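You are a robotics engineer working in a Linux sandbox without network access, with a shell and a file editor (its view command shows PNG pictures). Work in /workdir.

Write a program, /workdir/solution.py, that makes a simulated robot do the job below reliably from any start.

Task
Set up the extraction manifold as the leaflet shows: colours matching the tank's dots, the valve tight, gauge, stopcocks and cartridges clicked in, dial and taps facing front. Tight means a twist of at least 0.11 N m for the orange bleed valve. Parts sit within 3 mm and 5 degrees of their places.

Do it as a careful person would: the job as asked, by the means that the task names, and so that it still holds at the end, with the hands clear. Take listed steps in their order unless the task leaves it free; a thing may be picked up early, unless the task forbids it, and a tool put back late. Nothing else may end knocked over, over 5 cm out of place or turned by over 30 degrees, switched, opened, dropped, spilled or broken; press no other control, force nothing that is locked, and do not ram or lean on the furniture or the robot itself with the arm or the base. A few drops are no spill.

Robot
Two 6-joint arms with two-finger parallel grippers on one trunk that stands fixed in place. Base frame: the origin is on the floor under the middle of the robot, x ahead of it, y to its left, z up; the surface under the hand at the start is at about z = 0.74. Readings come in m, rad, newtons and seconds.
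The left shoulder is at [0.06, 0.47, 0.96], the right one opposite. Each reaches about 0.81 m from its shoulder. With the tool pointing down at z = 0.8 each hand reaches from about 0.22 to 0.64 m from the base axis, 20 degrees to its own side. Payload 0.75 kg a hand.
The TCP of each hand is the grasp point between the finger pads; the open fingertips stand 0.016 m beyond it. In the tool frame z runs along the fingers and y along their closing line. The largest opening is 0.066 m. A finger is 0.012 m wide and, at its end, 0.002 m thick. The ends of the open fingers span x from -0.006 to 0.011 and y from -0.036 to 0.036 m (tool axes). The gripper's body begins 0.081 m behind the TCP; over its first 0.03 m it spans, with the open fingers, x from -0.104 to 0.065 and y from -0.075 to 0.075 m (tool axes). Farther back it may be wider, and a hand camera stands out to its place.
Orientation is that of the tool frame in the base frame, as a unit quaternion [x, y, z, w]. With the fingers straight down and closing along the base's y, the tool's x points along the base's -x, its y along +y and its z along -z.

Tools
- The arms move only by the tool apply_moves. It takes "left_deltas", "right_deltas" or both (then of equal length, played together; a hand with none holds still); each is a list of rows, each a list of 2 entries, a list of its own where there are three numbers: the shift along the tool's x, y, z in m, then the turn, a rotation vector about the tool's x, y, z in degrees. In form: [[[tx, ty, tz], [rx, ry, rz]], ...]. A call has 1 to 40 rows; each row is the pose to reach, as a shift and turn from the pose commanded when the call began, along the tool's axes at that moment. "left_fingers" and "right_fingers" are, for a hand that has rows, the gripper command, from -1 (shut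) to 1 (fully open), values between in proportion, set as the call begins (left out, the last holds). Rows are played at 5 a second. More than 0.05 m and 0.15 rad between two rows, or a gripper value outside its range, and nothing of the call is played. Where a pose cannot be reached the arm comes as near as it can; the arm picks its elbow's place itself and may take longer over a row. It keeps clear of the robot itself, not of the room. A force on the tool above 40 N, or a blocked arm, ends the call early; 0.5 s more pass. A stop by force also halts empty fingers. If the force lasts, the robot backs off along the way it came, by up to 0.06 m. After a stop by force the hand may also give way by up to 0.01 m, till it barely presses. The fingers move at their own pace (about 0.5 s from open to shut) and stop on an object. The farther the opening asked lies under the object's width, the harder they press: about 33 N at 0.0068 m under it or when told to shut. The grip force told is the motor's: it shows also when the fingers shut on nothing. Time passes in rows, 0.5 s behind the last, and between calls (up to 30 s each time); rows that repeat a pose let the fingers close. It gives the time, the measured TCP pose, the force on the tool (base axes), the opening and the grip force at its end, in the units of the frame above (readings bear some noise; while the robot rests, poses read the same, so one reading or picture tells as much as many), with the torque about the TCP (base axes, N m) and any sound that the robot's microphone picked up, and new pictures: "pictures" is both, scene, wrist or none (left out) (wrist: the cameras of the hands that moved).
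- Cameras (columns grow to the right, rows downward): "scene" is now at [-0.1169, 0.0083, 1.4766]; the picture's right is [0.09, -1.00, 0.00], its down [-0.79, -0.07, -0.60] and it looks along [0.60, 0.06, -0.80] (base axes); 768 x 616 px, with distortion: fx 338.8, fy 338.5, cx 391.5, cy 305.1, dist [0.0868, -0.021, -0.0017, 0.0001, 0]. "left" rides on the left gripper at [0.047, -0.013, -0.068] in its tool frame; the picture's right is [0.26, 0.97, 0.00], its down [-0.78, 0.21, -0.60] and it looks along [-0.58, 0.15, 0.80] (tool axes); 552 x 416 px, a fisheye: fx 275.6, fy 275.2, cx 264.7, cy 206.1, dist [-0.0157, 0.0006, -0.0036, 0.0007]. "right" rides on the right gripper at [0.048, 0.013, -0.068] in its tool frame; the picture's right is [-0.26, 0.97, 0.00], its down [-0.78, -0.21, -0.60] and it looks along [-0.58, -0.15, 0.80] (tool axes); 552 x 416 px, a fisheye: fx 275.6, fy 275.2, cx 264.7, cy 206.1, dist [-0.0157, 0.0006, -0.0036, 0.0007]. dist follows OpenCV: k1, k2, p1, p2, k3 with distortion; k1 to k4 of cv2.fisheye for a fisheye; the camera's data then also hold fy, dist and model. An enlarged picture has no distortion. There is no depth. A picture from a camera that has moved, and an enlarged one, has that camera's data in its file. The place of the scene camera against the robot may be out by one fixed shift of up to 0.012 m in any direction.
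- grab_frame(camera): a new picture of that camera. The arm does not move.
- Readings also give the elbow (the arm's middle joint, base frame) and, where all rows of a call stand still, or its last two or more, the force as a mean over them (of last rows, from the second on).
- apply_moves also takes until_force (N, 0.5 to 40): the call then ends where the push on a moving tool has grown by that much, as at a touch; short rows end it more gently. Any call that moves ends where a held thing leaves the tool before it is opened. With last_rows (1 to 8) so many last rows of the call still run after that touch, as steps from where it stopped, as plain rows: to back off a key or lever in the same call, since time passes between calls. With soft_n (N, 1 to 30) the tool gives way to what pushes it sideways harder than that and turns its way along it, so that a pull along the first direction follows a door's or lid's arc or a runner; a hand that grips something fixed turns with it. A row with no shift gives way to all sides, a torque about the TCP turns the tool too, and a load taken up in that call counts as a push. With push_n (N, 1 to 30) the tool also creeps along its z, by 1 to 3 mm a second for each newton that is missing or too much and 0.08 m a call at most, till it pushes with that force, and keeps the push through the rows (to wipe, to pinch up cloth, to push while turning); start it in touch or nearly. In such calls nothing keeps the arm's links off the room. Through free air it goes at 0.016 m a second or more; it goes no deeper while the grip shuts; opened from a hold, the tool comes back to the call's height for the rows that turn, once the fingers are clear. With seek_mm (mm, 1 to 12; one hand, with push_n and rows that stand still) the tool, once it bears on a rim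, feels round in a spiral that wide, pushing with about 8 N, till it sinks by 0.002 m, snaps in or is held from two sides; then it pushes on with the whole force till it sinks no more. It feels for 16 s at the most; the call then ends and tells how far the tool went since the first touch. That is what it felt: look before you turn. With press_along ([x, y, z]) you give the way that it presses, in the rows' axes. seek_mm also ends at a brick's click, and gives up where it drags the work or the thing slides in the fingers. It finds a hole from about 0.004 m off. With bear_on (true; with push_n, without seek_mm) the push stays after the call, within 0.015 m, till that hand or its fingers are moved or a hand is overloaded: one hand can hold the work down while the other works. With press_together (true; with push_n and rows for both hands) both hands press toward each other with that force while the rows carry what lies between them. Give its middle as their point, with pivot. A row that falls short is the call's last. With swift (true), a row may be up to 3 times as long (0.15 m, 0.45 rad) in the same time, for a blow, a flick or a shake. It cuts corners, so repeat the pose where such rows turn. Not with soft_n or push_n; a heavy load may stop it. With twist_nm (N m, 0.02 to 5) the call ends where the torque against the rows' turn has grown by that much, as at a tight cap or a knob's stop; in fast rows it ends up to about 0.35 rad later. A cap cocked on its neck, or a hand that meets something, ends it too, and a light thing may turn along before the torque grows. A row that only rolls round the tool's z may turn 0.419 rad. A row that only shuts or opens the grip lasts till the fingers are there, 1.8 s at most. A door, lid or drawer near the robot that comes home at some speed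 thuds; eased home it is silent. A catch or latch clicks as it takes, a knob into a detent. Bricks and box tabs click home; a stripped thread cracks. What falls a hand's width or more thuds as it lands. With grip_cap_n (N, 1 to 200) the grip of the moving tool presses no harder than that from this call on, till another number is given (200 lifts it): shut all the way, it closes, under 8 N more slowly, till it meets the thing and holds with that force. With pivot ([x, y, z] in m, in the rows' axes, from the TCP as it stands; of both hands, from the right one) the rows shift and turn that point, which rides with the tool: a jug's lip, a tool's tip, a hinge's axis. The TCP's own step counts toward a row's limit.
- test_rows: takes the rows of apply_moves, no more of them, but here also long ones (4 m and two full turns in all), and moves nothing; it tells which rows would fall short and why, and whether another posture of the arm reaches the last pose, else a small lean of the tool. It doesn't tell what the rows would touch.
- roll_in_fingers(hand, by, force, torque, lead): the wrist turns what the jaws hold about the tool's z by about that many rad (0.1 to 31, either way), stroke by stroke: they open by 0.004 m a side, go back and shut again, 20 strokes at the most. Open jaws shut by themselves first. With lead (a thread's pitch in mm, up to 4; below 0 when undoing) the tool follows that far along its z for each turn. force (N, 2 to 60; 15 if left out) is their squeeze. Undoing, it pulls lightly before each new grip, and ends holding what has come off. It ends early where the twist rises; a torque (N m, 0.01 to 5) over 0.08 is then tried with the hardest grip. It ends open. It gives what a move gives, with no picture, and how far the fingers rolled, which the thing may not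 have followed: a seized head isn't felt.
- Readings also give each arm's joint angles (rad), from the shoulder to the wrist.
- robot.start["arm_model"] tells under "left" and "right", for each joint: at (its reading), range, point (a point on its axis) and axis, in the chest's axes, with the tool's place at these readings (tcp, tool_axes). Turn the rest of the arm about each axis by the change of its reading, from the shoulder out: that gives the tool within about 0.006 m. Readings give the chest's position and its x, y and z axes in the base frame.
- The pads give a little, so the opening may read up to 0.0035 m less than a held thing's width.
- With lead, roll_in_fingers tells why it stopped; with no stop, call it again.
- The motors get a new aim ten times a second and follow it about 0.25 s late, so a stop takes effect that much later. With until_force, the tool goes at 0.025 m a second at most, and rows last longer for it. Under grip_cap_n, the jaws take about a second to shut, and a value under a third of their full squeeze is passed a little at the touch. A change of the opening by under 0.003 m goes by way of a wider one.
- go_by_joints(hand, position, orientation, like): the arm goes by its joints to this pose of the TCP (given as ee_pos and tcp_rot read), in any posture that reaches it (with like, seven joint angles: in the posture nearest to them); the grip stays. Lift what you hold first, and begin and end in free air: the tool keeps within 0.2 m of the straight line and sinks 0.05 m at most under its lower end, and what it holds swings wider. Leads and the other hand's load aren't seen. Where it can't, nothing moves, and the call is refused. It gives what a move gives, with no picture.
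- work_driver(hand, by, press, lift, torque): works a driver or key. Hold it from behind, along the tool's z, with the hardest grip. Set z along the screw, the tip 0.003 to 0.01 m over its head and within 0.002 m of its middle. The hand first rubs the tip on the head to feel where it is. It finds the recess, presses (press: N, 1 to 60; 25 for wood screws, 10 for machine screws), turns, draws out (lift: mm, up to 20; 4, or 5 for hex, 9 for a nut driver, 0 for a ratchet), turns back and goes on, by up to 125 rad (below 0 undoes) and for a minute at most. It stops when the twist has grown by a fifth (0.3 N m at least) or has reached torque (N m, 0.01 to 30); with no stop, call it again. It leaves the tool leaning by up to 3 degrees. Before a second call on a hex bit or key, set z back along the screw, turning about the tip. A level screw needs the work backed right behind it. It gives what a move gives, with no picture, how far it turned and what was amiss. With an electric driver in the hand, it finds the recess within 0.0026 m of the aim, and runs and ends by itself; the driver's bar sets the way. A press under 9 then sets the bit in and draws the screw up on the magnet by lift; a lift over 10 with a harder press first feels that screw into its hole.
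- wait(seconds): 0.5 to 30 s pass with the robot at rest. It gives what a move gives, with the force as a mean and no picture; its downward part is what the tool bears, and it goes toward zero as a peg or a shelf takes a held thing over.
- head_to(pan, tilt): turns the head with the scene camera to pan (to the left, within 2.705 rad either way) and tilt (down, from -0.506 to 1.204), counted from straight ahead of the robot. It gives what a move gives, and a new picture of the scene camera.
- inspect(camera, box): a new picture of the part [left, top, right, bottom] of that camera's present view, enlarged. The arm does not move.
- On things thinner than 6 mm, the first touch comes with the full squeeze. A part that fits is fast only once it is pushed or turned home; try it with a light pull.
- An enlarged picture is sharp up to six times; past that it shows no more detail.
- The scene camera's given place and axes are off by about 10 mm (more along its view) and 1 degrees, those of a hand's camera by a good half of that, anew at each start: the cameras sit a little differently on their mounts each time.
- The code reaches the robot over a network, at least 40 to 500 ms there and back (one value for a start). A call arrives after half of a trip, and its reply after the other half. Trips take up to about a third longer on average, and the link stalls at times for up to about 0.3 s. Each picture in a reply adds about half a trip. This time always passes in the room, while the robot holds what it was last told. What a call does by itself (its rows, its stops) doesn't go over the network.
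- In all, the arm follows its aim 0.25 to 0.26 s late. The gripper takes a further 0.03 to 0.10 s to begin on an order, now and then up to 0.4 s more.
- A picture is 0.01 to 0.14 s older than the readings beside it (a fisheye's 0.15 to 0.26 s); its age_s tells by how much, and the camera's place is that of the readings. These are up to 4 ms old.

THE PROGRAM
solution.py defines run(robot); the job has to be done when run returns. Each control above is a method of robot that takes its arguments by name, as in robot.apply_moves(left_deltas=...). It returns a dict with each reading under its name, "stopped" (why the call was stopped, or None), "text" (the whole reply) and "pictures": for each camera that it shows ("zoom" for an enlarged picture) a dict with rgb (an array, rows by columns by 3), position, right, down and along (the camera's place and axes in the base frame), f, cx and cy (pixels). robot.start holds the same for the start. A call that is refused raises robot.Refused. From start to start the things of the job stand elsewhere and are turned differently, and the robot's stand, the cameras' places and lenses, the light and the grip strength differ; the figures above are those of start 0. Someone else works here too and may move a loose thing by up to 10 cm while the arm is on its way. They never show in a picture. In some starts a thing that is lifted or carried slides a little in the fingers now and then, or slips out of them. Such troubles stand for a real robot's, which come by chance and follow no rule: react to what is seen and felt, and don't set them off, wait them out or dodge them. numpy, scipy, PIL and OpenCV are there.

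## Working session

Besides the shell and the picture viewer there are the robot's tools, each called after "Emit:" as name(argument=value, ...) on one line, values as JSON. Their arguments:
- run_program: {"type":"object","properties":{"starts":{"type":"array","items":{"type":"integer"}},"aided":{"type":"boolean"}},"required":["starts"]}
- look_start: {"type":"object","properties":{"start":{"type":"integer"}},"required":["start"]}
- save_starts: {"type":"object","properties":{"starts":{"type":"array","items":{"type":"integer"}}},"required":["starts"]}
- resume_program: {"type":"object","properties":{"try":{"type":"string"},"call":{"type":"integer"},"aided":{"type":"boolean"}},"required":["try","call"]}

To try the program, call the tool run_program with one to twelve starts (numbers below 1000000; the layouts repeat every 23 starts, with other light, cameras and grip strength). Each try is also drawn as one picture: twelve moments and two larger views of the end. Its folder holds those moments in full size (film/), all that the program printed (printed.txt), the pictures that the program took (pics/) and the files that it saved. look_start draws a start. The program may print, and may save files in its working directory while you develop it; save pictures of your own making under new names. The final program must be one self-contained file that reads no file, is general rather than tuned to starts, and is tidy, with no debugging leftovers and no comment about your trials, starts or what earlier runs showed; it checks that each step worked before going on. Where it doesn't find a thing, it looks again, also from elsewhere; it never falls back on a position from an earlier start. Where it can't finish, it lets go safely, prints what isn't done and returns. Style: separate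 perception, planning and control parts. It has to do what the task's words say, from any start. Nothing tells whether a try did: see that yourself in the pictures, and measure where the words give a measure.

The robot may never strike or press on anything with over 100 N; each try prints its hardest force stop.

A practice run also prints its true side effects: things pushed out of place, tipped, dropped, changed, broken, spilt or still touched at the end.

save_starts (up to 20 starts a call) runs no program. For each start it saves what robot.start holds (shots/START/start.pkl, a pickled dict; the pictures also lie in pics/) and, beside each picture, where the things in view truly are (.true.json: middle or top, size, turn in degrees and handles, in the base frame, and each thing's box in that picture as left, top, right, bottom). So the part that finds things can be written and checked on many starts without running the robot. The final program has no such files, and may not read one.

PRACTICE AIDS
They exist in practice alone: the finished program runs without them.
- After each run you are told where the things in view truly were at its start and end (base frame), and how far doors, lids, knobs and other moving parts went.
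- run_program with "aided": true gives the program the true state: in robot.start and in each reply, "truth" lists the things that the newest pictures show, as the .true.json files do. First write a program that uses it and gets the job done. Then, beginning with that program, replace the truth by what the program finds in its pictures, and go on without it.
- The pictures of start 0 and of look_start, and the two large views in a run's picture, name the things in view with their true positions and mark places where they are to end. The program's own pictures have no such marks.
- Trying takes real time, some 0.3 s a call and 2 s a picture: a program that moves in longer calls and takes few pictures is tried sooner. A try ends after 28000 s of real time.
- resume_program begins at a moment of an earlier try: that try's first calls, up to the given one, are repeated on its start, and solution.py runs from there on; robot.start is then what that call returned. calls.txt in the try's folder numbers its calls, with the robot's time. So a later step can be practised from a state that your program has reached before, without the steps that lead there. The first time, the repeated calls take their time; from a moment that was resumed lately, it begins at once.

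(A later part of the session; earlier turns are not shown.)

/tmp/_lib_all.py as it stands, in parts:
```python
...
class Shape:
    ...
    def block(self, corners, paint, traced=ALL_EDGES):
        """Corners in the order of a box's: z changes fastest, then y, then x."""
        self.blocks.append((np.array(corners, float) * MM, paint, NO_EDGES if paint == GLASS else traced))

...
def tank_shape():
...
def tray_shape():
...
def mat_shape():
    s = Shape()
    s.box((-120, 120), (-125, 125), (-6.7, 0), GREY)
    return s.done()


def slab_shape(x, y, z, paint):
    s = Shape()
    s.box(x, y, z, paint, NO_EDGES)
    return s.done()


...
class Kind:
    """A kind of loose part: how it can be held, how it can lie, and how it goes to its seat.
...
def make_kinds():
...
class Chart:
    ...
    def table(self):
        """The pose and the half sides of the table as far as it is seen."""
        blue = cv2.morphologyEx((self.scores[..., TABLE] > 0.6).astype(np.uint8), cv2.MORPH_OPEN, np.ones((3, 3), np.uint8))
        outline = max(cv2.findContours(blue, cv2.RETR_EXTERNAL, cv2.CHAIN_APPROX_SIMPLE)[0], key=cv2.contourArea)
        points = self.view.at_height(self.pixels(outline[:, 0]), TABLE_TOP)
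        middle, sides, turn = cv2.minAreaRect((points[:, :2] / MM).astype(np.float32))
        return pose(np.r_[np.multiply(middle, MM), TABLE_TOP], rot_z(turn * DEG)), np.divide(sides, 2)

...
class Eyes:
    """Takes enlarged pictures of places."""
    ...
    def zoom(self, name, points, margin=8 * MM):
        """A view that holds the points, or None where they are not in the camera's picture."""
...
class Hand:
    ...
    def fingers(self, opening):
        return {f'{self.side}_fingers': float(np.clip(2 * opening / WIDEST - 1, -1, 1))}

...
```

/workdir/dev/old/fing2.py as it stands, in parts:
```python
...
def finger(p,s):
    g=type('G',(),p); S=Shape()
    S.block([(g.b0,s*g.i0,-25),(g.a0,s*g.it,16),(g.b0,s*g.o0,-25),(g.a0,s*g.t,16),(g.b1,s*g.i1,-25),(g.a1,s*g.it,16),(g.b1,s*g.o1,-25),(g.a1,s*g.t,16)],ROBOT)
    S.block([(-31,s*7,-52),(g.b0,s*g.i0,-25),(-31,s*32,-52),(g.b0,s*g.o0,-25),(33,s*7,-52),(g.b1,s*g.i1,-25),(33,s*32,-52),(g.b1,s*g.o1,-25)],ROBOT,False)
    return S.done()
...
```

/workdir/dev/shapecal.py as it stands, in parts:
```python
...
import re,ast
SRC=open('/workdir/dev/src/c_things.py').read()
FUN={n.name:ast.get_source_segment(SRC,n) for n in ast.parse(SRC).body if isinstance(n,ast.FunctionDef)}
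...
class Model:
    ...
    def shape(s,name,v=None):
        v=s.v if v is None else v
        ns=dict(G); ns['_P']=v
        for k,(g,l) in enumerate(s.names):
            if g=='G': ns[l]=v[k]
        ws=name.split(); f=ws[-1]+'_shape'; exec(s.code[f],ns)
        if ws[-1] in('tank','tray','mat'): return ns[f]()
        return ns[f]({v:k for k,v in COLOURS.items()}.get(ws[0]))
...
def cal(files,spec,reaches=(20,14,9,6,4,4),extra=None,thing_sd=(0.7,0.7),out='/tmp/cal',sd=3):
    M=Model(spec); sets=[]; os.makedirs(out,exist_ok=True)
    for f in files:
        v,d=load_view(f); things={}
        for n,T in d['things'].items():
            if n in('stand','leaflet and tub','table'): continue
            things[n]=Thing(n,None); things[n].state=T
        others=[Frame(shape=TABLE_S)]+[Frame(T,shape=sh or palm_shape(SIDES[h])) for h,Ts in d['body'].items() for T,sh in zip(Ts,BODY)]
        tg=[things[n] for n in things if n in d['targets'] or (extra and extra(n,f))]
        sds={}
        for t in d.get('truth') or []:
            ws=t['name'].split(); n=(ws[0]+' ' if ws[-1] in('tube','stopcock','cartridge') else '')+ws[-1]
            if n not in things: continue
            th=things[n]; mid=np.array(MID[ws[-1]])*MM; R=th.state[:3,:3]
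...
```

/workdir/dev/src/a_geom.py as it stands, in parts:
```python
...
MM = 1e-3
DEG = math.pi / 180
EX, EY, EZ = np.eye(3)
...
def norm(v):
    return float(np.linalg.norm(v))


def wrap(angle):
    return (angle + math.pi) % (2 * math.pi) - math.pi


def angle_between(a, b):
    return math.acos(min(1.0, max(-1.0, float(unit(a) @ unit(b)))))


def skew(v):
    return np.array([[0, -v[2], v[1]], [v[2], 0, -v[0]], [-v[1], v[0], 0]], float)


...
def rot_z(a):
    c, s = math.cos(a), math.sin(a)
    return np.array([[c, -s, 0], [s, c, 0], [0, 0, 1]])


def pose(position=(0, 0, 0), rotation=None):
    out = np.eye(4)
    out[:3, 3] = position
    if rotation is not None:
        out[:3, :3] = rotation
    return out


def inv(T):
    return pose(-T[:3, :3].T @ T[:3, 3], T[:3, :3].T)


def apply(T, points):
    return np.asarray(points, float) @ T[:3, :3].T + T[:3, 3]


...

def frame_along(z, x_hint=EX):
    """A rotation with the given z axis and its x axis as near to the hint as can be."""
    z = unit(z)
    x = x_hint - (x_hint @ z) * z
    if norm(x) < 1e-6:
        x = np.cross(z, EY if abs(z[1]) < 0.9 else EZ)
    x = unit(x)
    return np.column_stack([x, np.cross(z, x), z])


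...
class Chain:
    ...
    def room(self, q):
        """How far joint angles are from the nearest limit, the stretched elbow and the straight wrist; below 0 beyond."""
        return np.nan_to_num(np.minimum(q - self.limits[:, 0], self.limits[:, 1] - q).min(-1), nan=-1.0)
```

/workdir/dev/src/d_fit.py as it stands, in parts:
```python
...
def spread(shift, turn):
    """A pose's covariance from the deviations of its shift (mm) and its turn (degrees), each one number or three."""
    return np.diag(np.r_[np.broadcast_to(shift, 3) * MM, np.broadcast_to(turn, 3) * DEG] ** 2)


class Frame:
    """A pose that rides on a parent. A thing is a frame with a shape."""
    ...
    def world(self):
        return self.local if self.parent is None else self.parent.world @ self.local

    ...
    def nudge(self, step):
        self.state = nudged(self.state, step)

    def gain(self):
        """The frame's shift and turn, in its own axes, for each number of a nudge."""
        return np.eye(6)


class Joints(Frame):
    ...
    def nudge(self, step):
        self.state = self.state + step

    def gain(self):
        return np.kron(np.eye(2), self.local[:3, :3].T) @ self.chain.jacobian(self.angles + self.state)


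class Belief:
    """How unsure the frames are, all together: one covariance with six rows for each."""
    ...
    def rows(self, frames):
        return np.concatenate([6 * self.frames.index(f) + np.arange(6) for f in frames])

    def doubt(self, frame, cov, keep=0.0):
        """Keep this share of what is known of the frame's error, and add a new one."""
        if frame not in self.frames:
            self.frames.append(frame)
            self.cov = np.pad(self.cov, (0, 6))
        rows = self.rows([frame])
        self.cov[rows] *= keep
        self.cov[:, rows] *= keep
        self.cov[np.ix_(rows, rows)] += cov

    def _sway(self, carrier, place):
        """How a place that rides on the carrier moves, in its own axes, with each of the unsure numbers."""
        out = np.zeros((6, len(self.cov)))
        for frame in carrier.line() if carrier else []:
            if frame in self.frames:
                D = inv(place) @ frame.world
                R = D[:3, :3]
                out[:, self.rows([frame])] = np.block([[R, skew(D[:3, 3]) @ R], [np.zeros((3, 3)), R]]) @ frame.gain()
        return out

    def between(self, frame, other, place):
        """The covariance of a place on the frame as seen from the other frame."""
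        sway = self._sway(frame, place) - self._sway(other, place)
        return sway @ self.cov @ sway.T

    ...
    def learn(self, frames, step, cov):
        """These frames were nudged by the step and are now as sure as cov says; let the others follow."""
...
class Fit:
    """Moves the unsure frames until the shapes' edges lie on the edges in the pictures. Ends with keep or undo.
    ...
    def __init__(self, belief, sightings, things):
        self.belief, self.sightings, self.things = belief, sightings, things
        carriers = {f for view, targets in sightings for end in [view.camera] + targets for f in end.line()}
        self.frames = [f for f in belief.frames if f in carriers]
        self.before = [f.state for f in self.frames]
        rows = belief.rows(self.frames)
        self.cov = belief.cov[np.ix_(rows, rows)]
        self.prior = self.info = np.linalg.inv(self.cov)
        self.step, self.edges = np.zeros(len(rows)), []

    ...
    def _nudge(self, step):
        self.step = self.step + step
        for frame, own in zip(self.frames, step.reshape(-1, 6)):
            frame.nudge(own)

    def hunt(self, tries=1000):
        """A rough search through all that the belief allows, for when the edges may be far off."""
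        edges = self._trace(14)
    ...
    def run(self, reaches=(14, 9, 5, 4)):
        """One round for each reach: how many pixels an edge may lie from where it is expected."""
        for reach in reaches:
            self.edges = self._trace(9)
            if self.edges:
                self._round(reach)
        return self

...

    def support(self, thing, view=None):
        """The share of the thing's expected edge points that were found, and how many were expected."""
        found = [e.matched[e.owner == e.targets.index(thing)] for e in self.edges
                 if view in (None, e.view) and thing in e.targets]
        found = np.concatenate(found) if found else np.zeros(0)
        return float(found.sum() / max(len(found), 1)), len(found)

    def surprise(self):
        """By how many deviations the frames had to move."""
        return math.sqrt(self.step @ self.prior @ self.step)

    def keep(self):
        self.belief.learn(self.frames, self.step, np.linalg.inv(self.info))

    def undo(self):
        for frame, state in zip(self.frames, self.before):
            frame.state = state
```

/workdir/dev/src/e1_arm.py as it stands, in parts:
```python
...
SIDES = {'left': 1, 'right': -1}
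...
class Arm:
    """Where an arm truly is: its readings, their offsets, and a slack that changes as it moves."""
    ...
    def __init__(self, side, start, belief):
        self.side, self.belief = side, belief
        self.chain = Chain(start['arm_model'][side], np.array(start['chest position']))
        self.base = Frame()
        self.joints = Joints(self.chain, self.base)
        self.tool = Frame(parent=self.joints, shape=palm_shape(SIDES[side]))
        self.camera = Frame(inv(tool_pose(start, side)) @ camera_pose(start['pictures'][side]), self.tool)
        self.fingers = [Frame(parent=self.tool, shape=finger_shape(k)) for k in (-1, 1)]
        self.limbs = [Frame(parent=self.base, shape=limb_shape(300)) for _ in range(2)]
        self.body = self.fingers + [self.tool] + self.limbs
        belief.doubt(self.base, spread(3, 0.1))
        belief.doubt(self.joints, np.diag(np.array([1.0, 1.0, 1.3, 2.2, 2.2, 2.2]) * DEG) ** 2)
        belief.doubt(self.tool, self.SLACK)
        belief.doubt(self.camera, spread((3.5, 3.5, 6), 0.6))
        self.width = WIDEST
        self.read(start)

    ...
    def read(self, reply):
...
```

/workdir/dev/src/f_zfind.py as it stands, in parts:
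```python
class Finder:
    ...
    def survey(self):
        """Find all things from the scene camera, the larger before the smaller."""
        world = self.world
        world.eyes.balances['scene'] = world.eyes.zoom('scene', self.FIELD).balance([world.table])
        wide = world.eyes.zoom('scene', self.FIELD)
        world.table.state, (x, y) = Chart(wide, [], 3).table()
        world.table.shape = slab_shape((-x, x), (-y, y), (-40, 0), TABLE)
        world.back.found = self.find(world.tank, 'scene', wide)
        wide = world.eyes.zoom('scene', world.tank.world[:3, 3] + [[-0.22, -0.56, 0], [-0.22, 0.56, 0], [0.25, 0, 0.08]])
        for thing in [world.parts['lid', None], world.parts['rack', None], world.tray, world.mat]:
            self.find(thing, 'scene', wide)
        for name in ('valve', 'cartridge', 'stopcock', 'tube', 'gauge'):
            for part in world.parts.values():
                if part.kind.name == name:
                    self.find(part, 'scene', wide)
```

View /tmp/m.jpg

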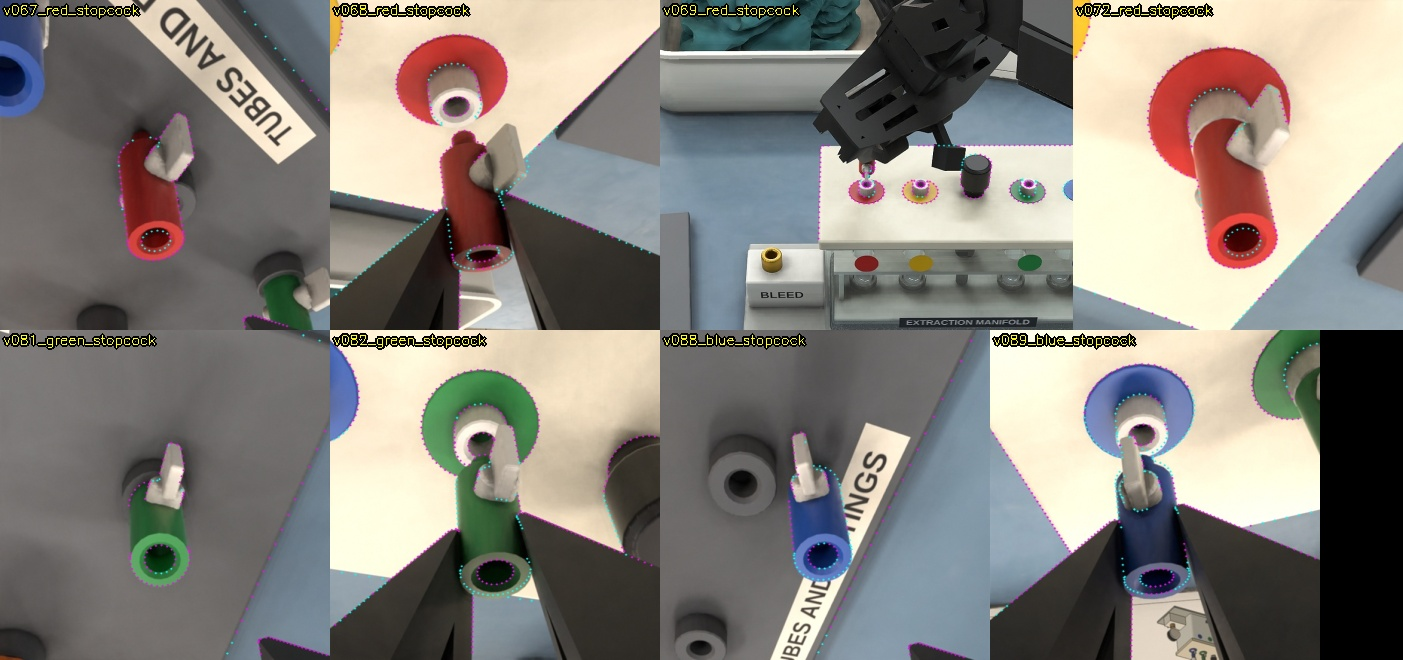

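```bash
cd /workdir; cp -r dev/src dev/old/src_before_job; python - <<'EOF'
import re
def sub(f,a,b,n=1):
    s=open('dev/src/'+f).read(); assert s.count(a)>=1,(f,a); open('dev/src/'+f,'w').write(s.replace(a,b) if n==0 else s.replace(a,b,n))
sub('a_geom.py','''def frame_along(''','''def carry(source, place):
    """What a small step of the source, in its axes, is for a place that rides on it, in the place's axes."""
    D = inv(place) @ source
    R = D[:3, :3]
    return np.block([[R, skew(D[:3, 3]) @ R], [np.zeros((3, 3)), R]])


def frame_along(''')
sub('d_fit.py','''                D = inv(place) @ frame.world
                R = D[:3, :3]
                out[:, self.rows([frame])] = np.block([[R, skew(D[:3, 3]) @ R], [np.zeros((3, 3)), R]]) @ frame.gain()
''','''                out[:, self.rows([frame])] = carry(frame.world, place) @ frame.gain()
''')
sub('d_fit.py','''    def doubt(self, frame, cov, keep=0.0):''','''    def doubt(self, frame, cov, keep=1.0):''')
sub('e1_arm.py','''        belief.doubt(self.base''','''        belief.doubt(self.base''')
sub('d_fit.py','''    def support(self, thing, view=None):
        """The share of the thing's expected edge points that were found, and how many were expected."""
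        found = [e.matched[e.owner == e.targets.index(thing)] for e in self.edges
                 if view in (None, e.view) and thing in e.targets]
''','''    def support(self, thing):
        """The share of the thing's expected edge points that were found, and how many were expected."""
        found = [e.matched[e.owner == e.targets.index(thing)] for e in self.edges if thing in e.targets]
''')
EOF
cat > dev/src/f_world.py <<'EOF'


class Thing(Frame):
    """A thing in the room. It is sought by its main paint, in each of its attitudes."""

    def __init__(self, name, shape, paint=None, attitudes=()):
        super().__init__(shape=shape)
        self.name, self.paint, self.attitudes, self.found = name, paint, attitudes, paint is None
        self.bulky = shape.reach > 0.1

    def points(self):
        return apply(self.world, self.shape.hull)

    def middle(self):
        return apply(self.world, self.shape.middle)

    def moved(self, place, shift, turn):
        """The covariance of the thing's pose if it moved by about so many mm and degrees in the axes of a place."""
        A = carry(place, self.world)
        return A @ spread(shift, turn) @ A.T

    def slid(self, shift, turn):
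        """The same, if it slid on what it stands on."""
        return self.moved(pose(self.middle()), (shift, shift, 0.1 + 0.02 * shift), (0.05, 0.05, turn))


class Part(Thing):
    """A thing that has a seat. It is fast once it has clicked or is tight, and sure once its attitude is beyond doubt."""

    def __init__(self, kind, colour=None):
        name = f'{COLOURS[colour]} {kind.name}' if colour else kind.name
        attitudes = [rot_z(yaw) @ rest for rest in kind.rests
                     for yaw in (Kind.HEADINGS[:1] if kind.round and abs(rest[2, 2]) > 0.9 else Kind.HEADINGS) * DEG]
        super().__init__(name, kind.shape(colour), colour or kind.paint, attitudes)
        self.kind, self.colour = kind, colour
        self.seated = self.fast = self.sure = False
        self.shunned = []

    def slipped(self, amount):
        """The covariance of the held part's pose if it slipped between the fingertips by about so many mm."""
        pinch = self.parent.world @ pose(FINGERTIP - EZ * Kind.DEPTH)
        return self.moved(pinch, amount * np.array([1, 0.4, 1]), amount * np.array([1.5, 3, 1.5]))


class World:
    """All that is believed of the room, and the looks that improve it."""

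    def __init__(self, link):
        start = link.robot.start
        self.belief = Belief()
        self.arms = {side: Arm(side, start, self.belief) for side in SIDES}
        link.arms = list(self.arms.values())
        self.camera = Frame()
        self.eyes = Eyes(link, {'scene': self.camera, **{side: arm.camera for side, arm in self.arms.items()}})
        self.table = Thing('table', slab_shape((-550, 550), (-900, 900), (-40, 0), TABLE))
        self.table.state = pose((0.55, 0, TABLE_TOP))
        self.stand = Thing('stand', slab_shape((-300, 185), (-700, 700), (700, 840), ROBOT))
        self.back = Thing('leaflet and tub', slab_shape((205, 400), (-480, 330), (0, 300), GLASS), GLASS)
        facing = [rot_z(yaw * DEG) for yaw in range(-40, 41, 10)]
        self.tank = Thing('tank', tank_shape(), WHITE, facing)
        self.tray = Thing('tray', tray_shape(), GREY, facing)
        self.mat = Thing('mat', mat_shape(), GREY, facing)
        self.parts = {}
        for kind in make_kinds().values():
            for colour in COLOURS if kind.name in ('tube', 'stopcock', 'cartridge') else [None]:
                self.parts[kind.name, colour] = Part(kind, colour)

    def things(self, besides=None):
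        fixed = [self.table, self.stand, self.back, self.tank, self.tray, self.mat]
        return [thing for thing in fixed + list(self.parts.values()) if thing.found and thing is not besides]

    def scenery(self):
        return self.things() + [piece for arm in self.arms.values() for piece in arm.body]

    def of_kind(self, name):
        return [part for part in self.parts.values() if part.kind.name == name]

    def load(self, side):
        return next((part for part in self.parts.values() if part.parent is self.arms[side].tool), None)

    def holder(self, part):
        return next((side for side, arm in self.arms.items() if part.parent is arm.tool), None)

    def inland(self, points):
        """How far points are from the edge of the table; below zero beyond it."""
        return (self.table.shape.high - np.abs(apply(inv(self.table.world), points)))[..., :2].min(-1)

    def put(self, thing, place, cov):
        """Forget what was known of the thing's pose, and believe this."""
        thing.state, thing.parent, thing.found = place.copy(), None, True
        self.belief.doubt(thing, cov, keep=0)

    def lose(self, part):
        self.put(part, part.world, spread(100, 60))
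        part.found = part.seated = part.sure = False

    def carrier(self, part):
        """What a part sits on in the end, and its pose there."""
        y, rack = SEATS.get(part.colour, 0), self.parts['rack', None]
        carrier, y, z = {
            'valve': (self.tank, PORT_Y, PORT_TOP - 11),
            'gauge': (self.tank, -PORT_Y, PORT_TOP - 11),
            'rack': (self.tank, 0, TANK_FLOOR),
            'tube': (rack, y * np.sign(rack.world[1, 1]), RACK_FLOOR),
            'lid': (self.tank, 0, RIM - LID_SKIRT),
            'stopcock': (self.parts['lid', None], y, LID_PORT - 6.4),
            'cartridge': (self.parts.get(('stopcock', part.colour)), 0, STOPCOCK_TOP - 9)}[part.kind.name]
        return carrier, pose((0, y * MM, z * MM))

    def seat(self, part):
        carrier, local = self.carrier(part)
        return carrier.world @ local

    def misfit(self, part):
        """How far a part is off its seat: sideways, upward, in tilt and in turn."""
        D = inv(self.seat(part)) @ part.world
        turn = 0.0 if part.kind.round else min(wrap(math.atan2(D[1, 0], D[0, 0]) - part.kind.yaws), key=abs)
        return norm(apply(D, EZ * part.kind.depth / 2)[:2]), D[2, 3], angle_between(D[:3, 2], EZ), turn

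    def study(self, targets, cameras, aim=None, cases=({},), besides=(), least=0.4):
        """Look at the targets, and at some things besides, and correct what is believed. False where they are not seen.

        Each case tells, as a covariance for each, how things may have moved unseen. The first cases are the likelier.
        """
        belief, sightings = self.belief, []
        aim = np.vstack([thing.points() for thing in targets]) if aim is None else aim
        for name in cameras:
            unsure = belief.between(targets[0], self.eyes.cameras[name], pose(aim.mean(0)))
            unsure = max(np.trace((unsure + case.get(targets[0], 0))[:3, :3]) for case in cases)
            view = self.eyes.zoom(name, aim, 8 * MM + 1.5 * math.sqrt(unsure))
            if view:
                sightings.append((view, [*targets, *besides, *(self.arms[name].fingers if name in self.arms else [])]))
        known, best = belief.cov, (least, None, None)
        for k, case in enumerate(cases):
            belief.cov = known.copy()
            for thing, cov in case.items():
                belief.doubt(thing, cov)
            fit = Fit(belief, sightings, self.scenery()).hunt().run()
            supports = [fit.support(thing) for thing in targets]
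            worth = min([share for share, count in supports if count >= 12 or count == supports[0][1]])
            worth -= 0.05 * k + 0.1 * max(fit.surprise() - 6, 0)
            fit.undo()
            if worth > best[0]:
                best = worth, fit, belief.cov
            if best[0] > 0.7:
                break
        belief.cov = best[2] if best[1] else known
        if best[1]:
            best[1].keep()
        return best[1] is not None

    def study_fingers(self, side):
        """Learn how the hand's camera sits from where it sees the fingers."""
        arm = self.arms[side]
        aim = np.vstack([apply(finger.world, finger.shape.corners[0]) for finger in arm.fingers])
        fit = Fit(self.belief, [(self.eyes.zoom(side, aim, 12 * MM), arm.fingers)], arm.fingers).hunt(3000).run((20, 14, 9, 5, 4))
        fit.keep() if min(fit.support(finger)[0] for finger in arm.fingers) > 0.6 else fit.undo()
EOF
python - <<'EOF'
def sub(f,a,b,n=1):
    s=open('/workdir/dev/src/'+f).read(); assert s.count(a)>=1,(f,a); open('/workdir/dev/src/'+f,'w').write(s.replace(a,b) if n==0 else s.replace(a,b,n))
sub('d_fit.py','''    def keep(self):
        self.belief.learn(self.frames, self.step, np.linalg.inv(self.info))

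    def undo(self):
        for frame, state in zip(self.frames, self.before):
            frame.state = state
''','''    def keep(self):
        for frame, state in zip(self.frames, self.after):
            frame.state = state
        self.belief.learn(self.frames, self.step, np.linalg.inv(self.info))

    def undo(self):
        for frame, state in zip(self.frames, self.before):
            frame.state = state
''')
sub('d_fit.py','''        self.before = [f.state for f in self.frames]
''','''        self.before = self.after = [f.state for f in self.frames]
''')
sub('d_fit.py','''            frame.nudge(own)

    def hunt''','''            frame.nudge(own)
        self.after = [f.state for f in self.frames]

    def hunt''')
sub('d_fit.py','''        rows = belief.rows(self.frames)
        self.cov''','''        rows = belief.rows(self.frames)
        self.cov''')
sub('d_fit.py','''        return np.concatenate([6 * self.frames.index(f) + np.arange(6) for f in frames])''','''        return np.array([6 * self.frames.index(f) + k for f in frames for k in range(6)], int)''')
EOF
grep -n "doubt(" dev/src/*.py
```

```text
dev/src/d_fit.py:102:    def doubt(self, frame, cov, keep=1.0):
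dev/src/e1_arm.py:35:        belief.doubt(self.base, spread(3, 0.1))
dev/src/e1_arm.py:36:        belief.doubt(self.joints, np.diag(np.array([1.0, 1.0, 1.3, 2.2, 2.2, 2.2]) * DEG) ** 2)
dev/src/e1_arm.py:37:        belief.doubt(self.tool, self.SLACK)
dev/src/e1_arm.py:38:        belief.doubt(self.camera, spread((3.5, 3.5, 6), 0.6))
dev/src/e1_arm.py:59:            self.belief.doubt(self.tool, (1 - keep ** 2) * self.SLACK + self.JITTER, keep)
dev/src/f_world.py:91:        self.belief.doubt(thing, cov, keep=0)
dev/src/f_world.py:137:                belief.doubt(thing, cov)
dev/src/i_job.py:117:            world.belief.doubt(part, doubt, 1.0)
dev/src/i_job.py:157:        world.belief.doubt(part, spread(1, 1.5), 1.0)
```

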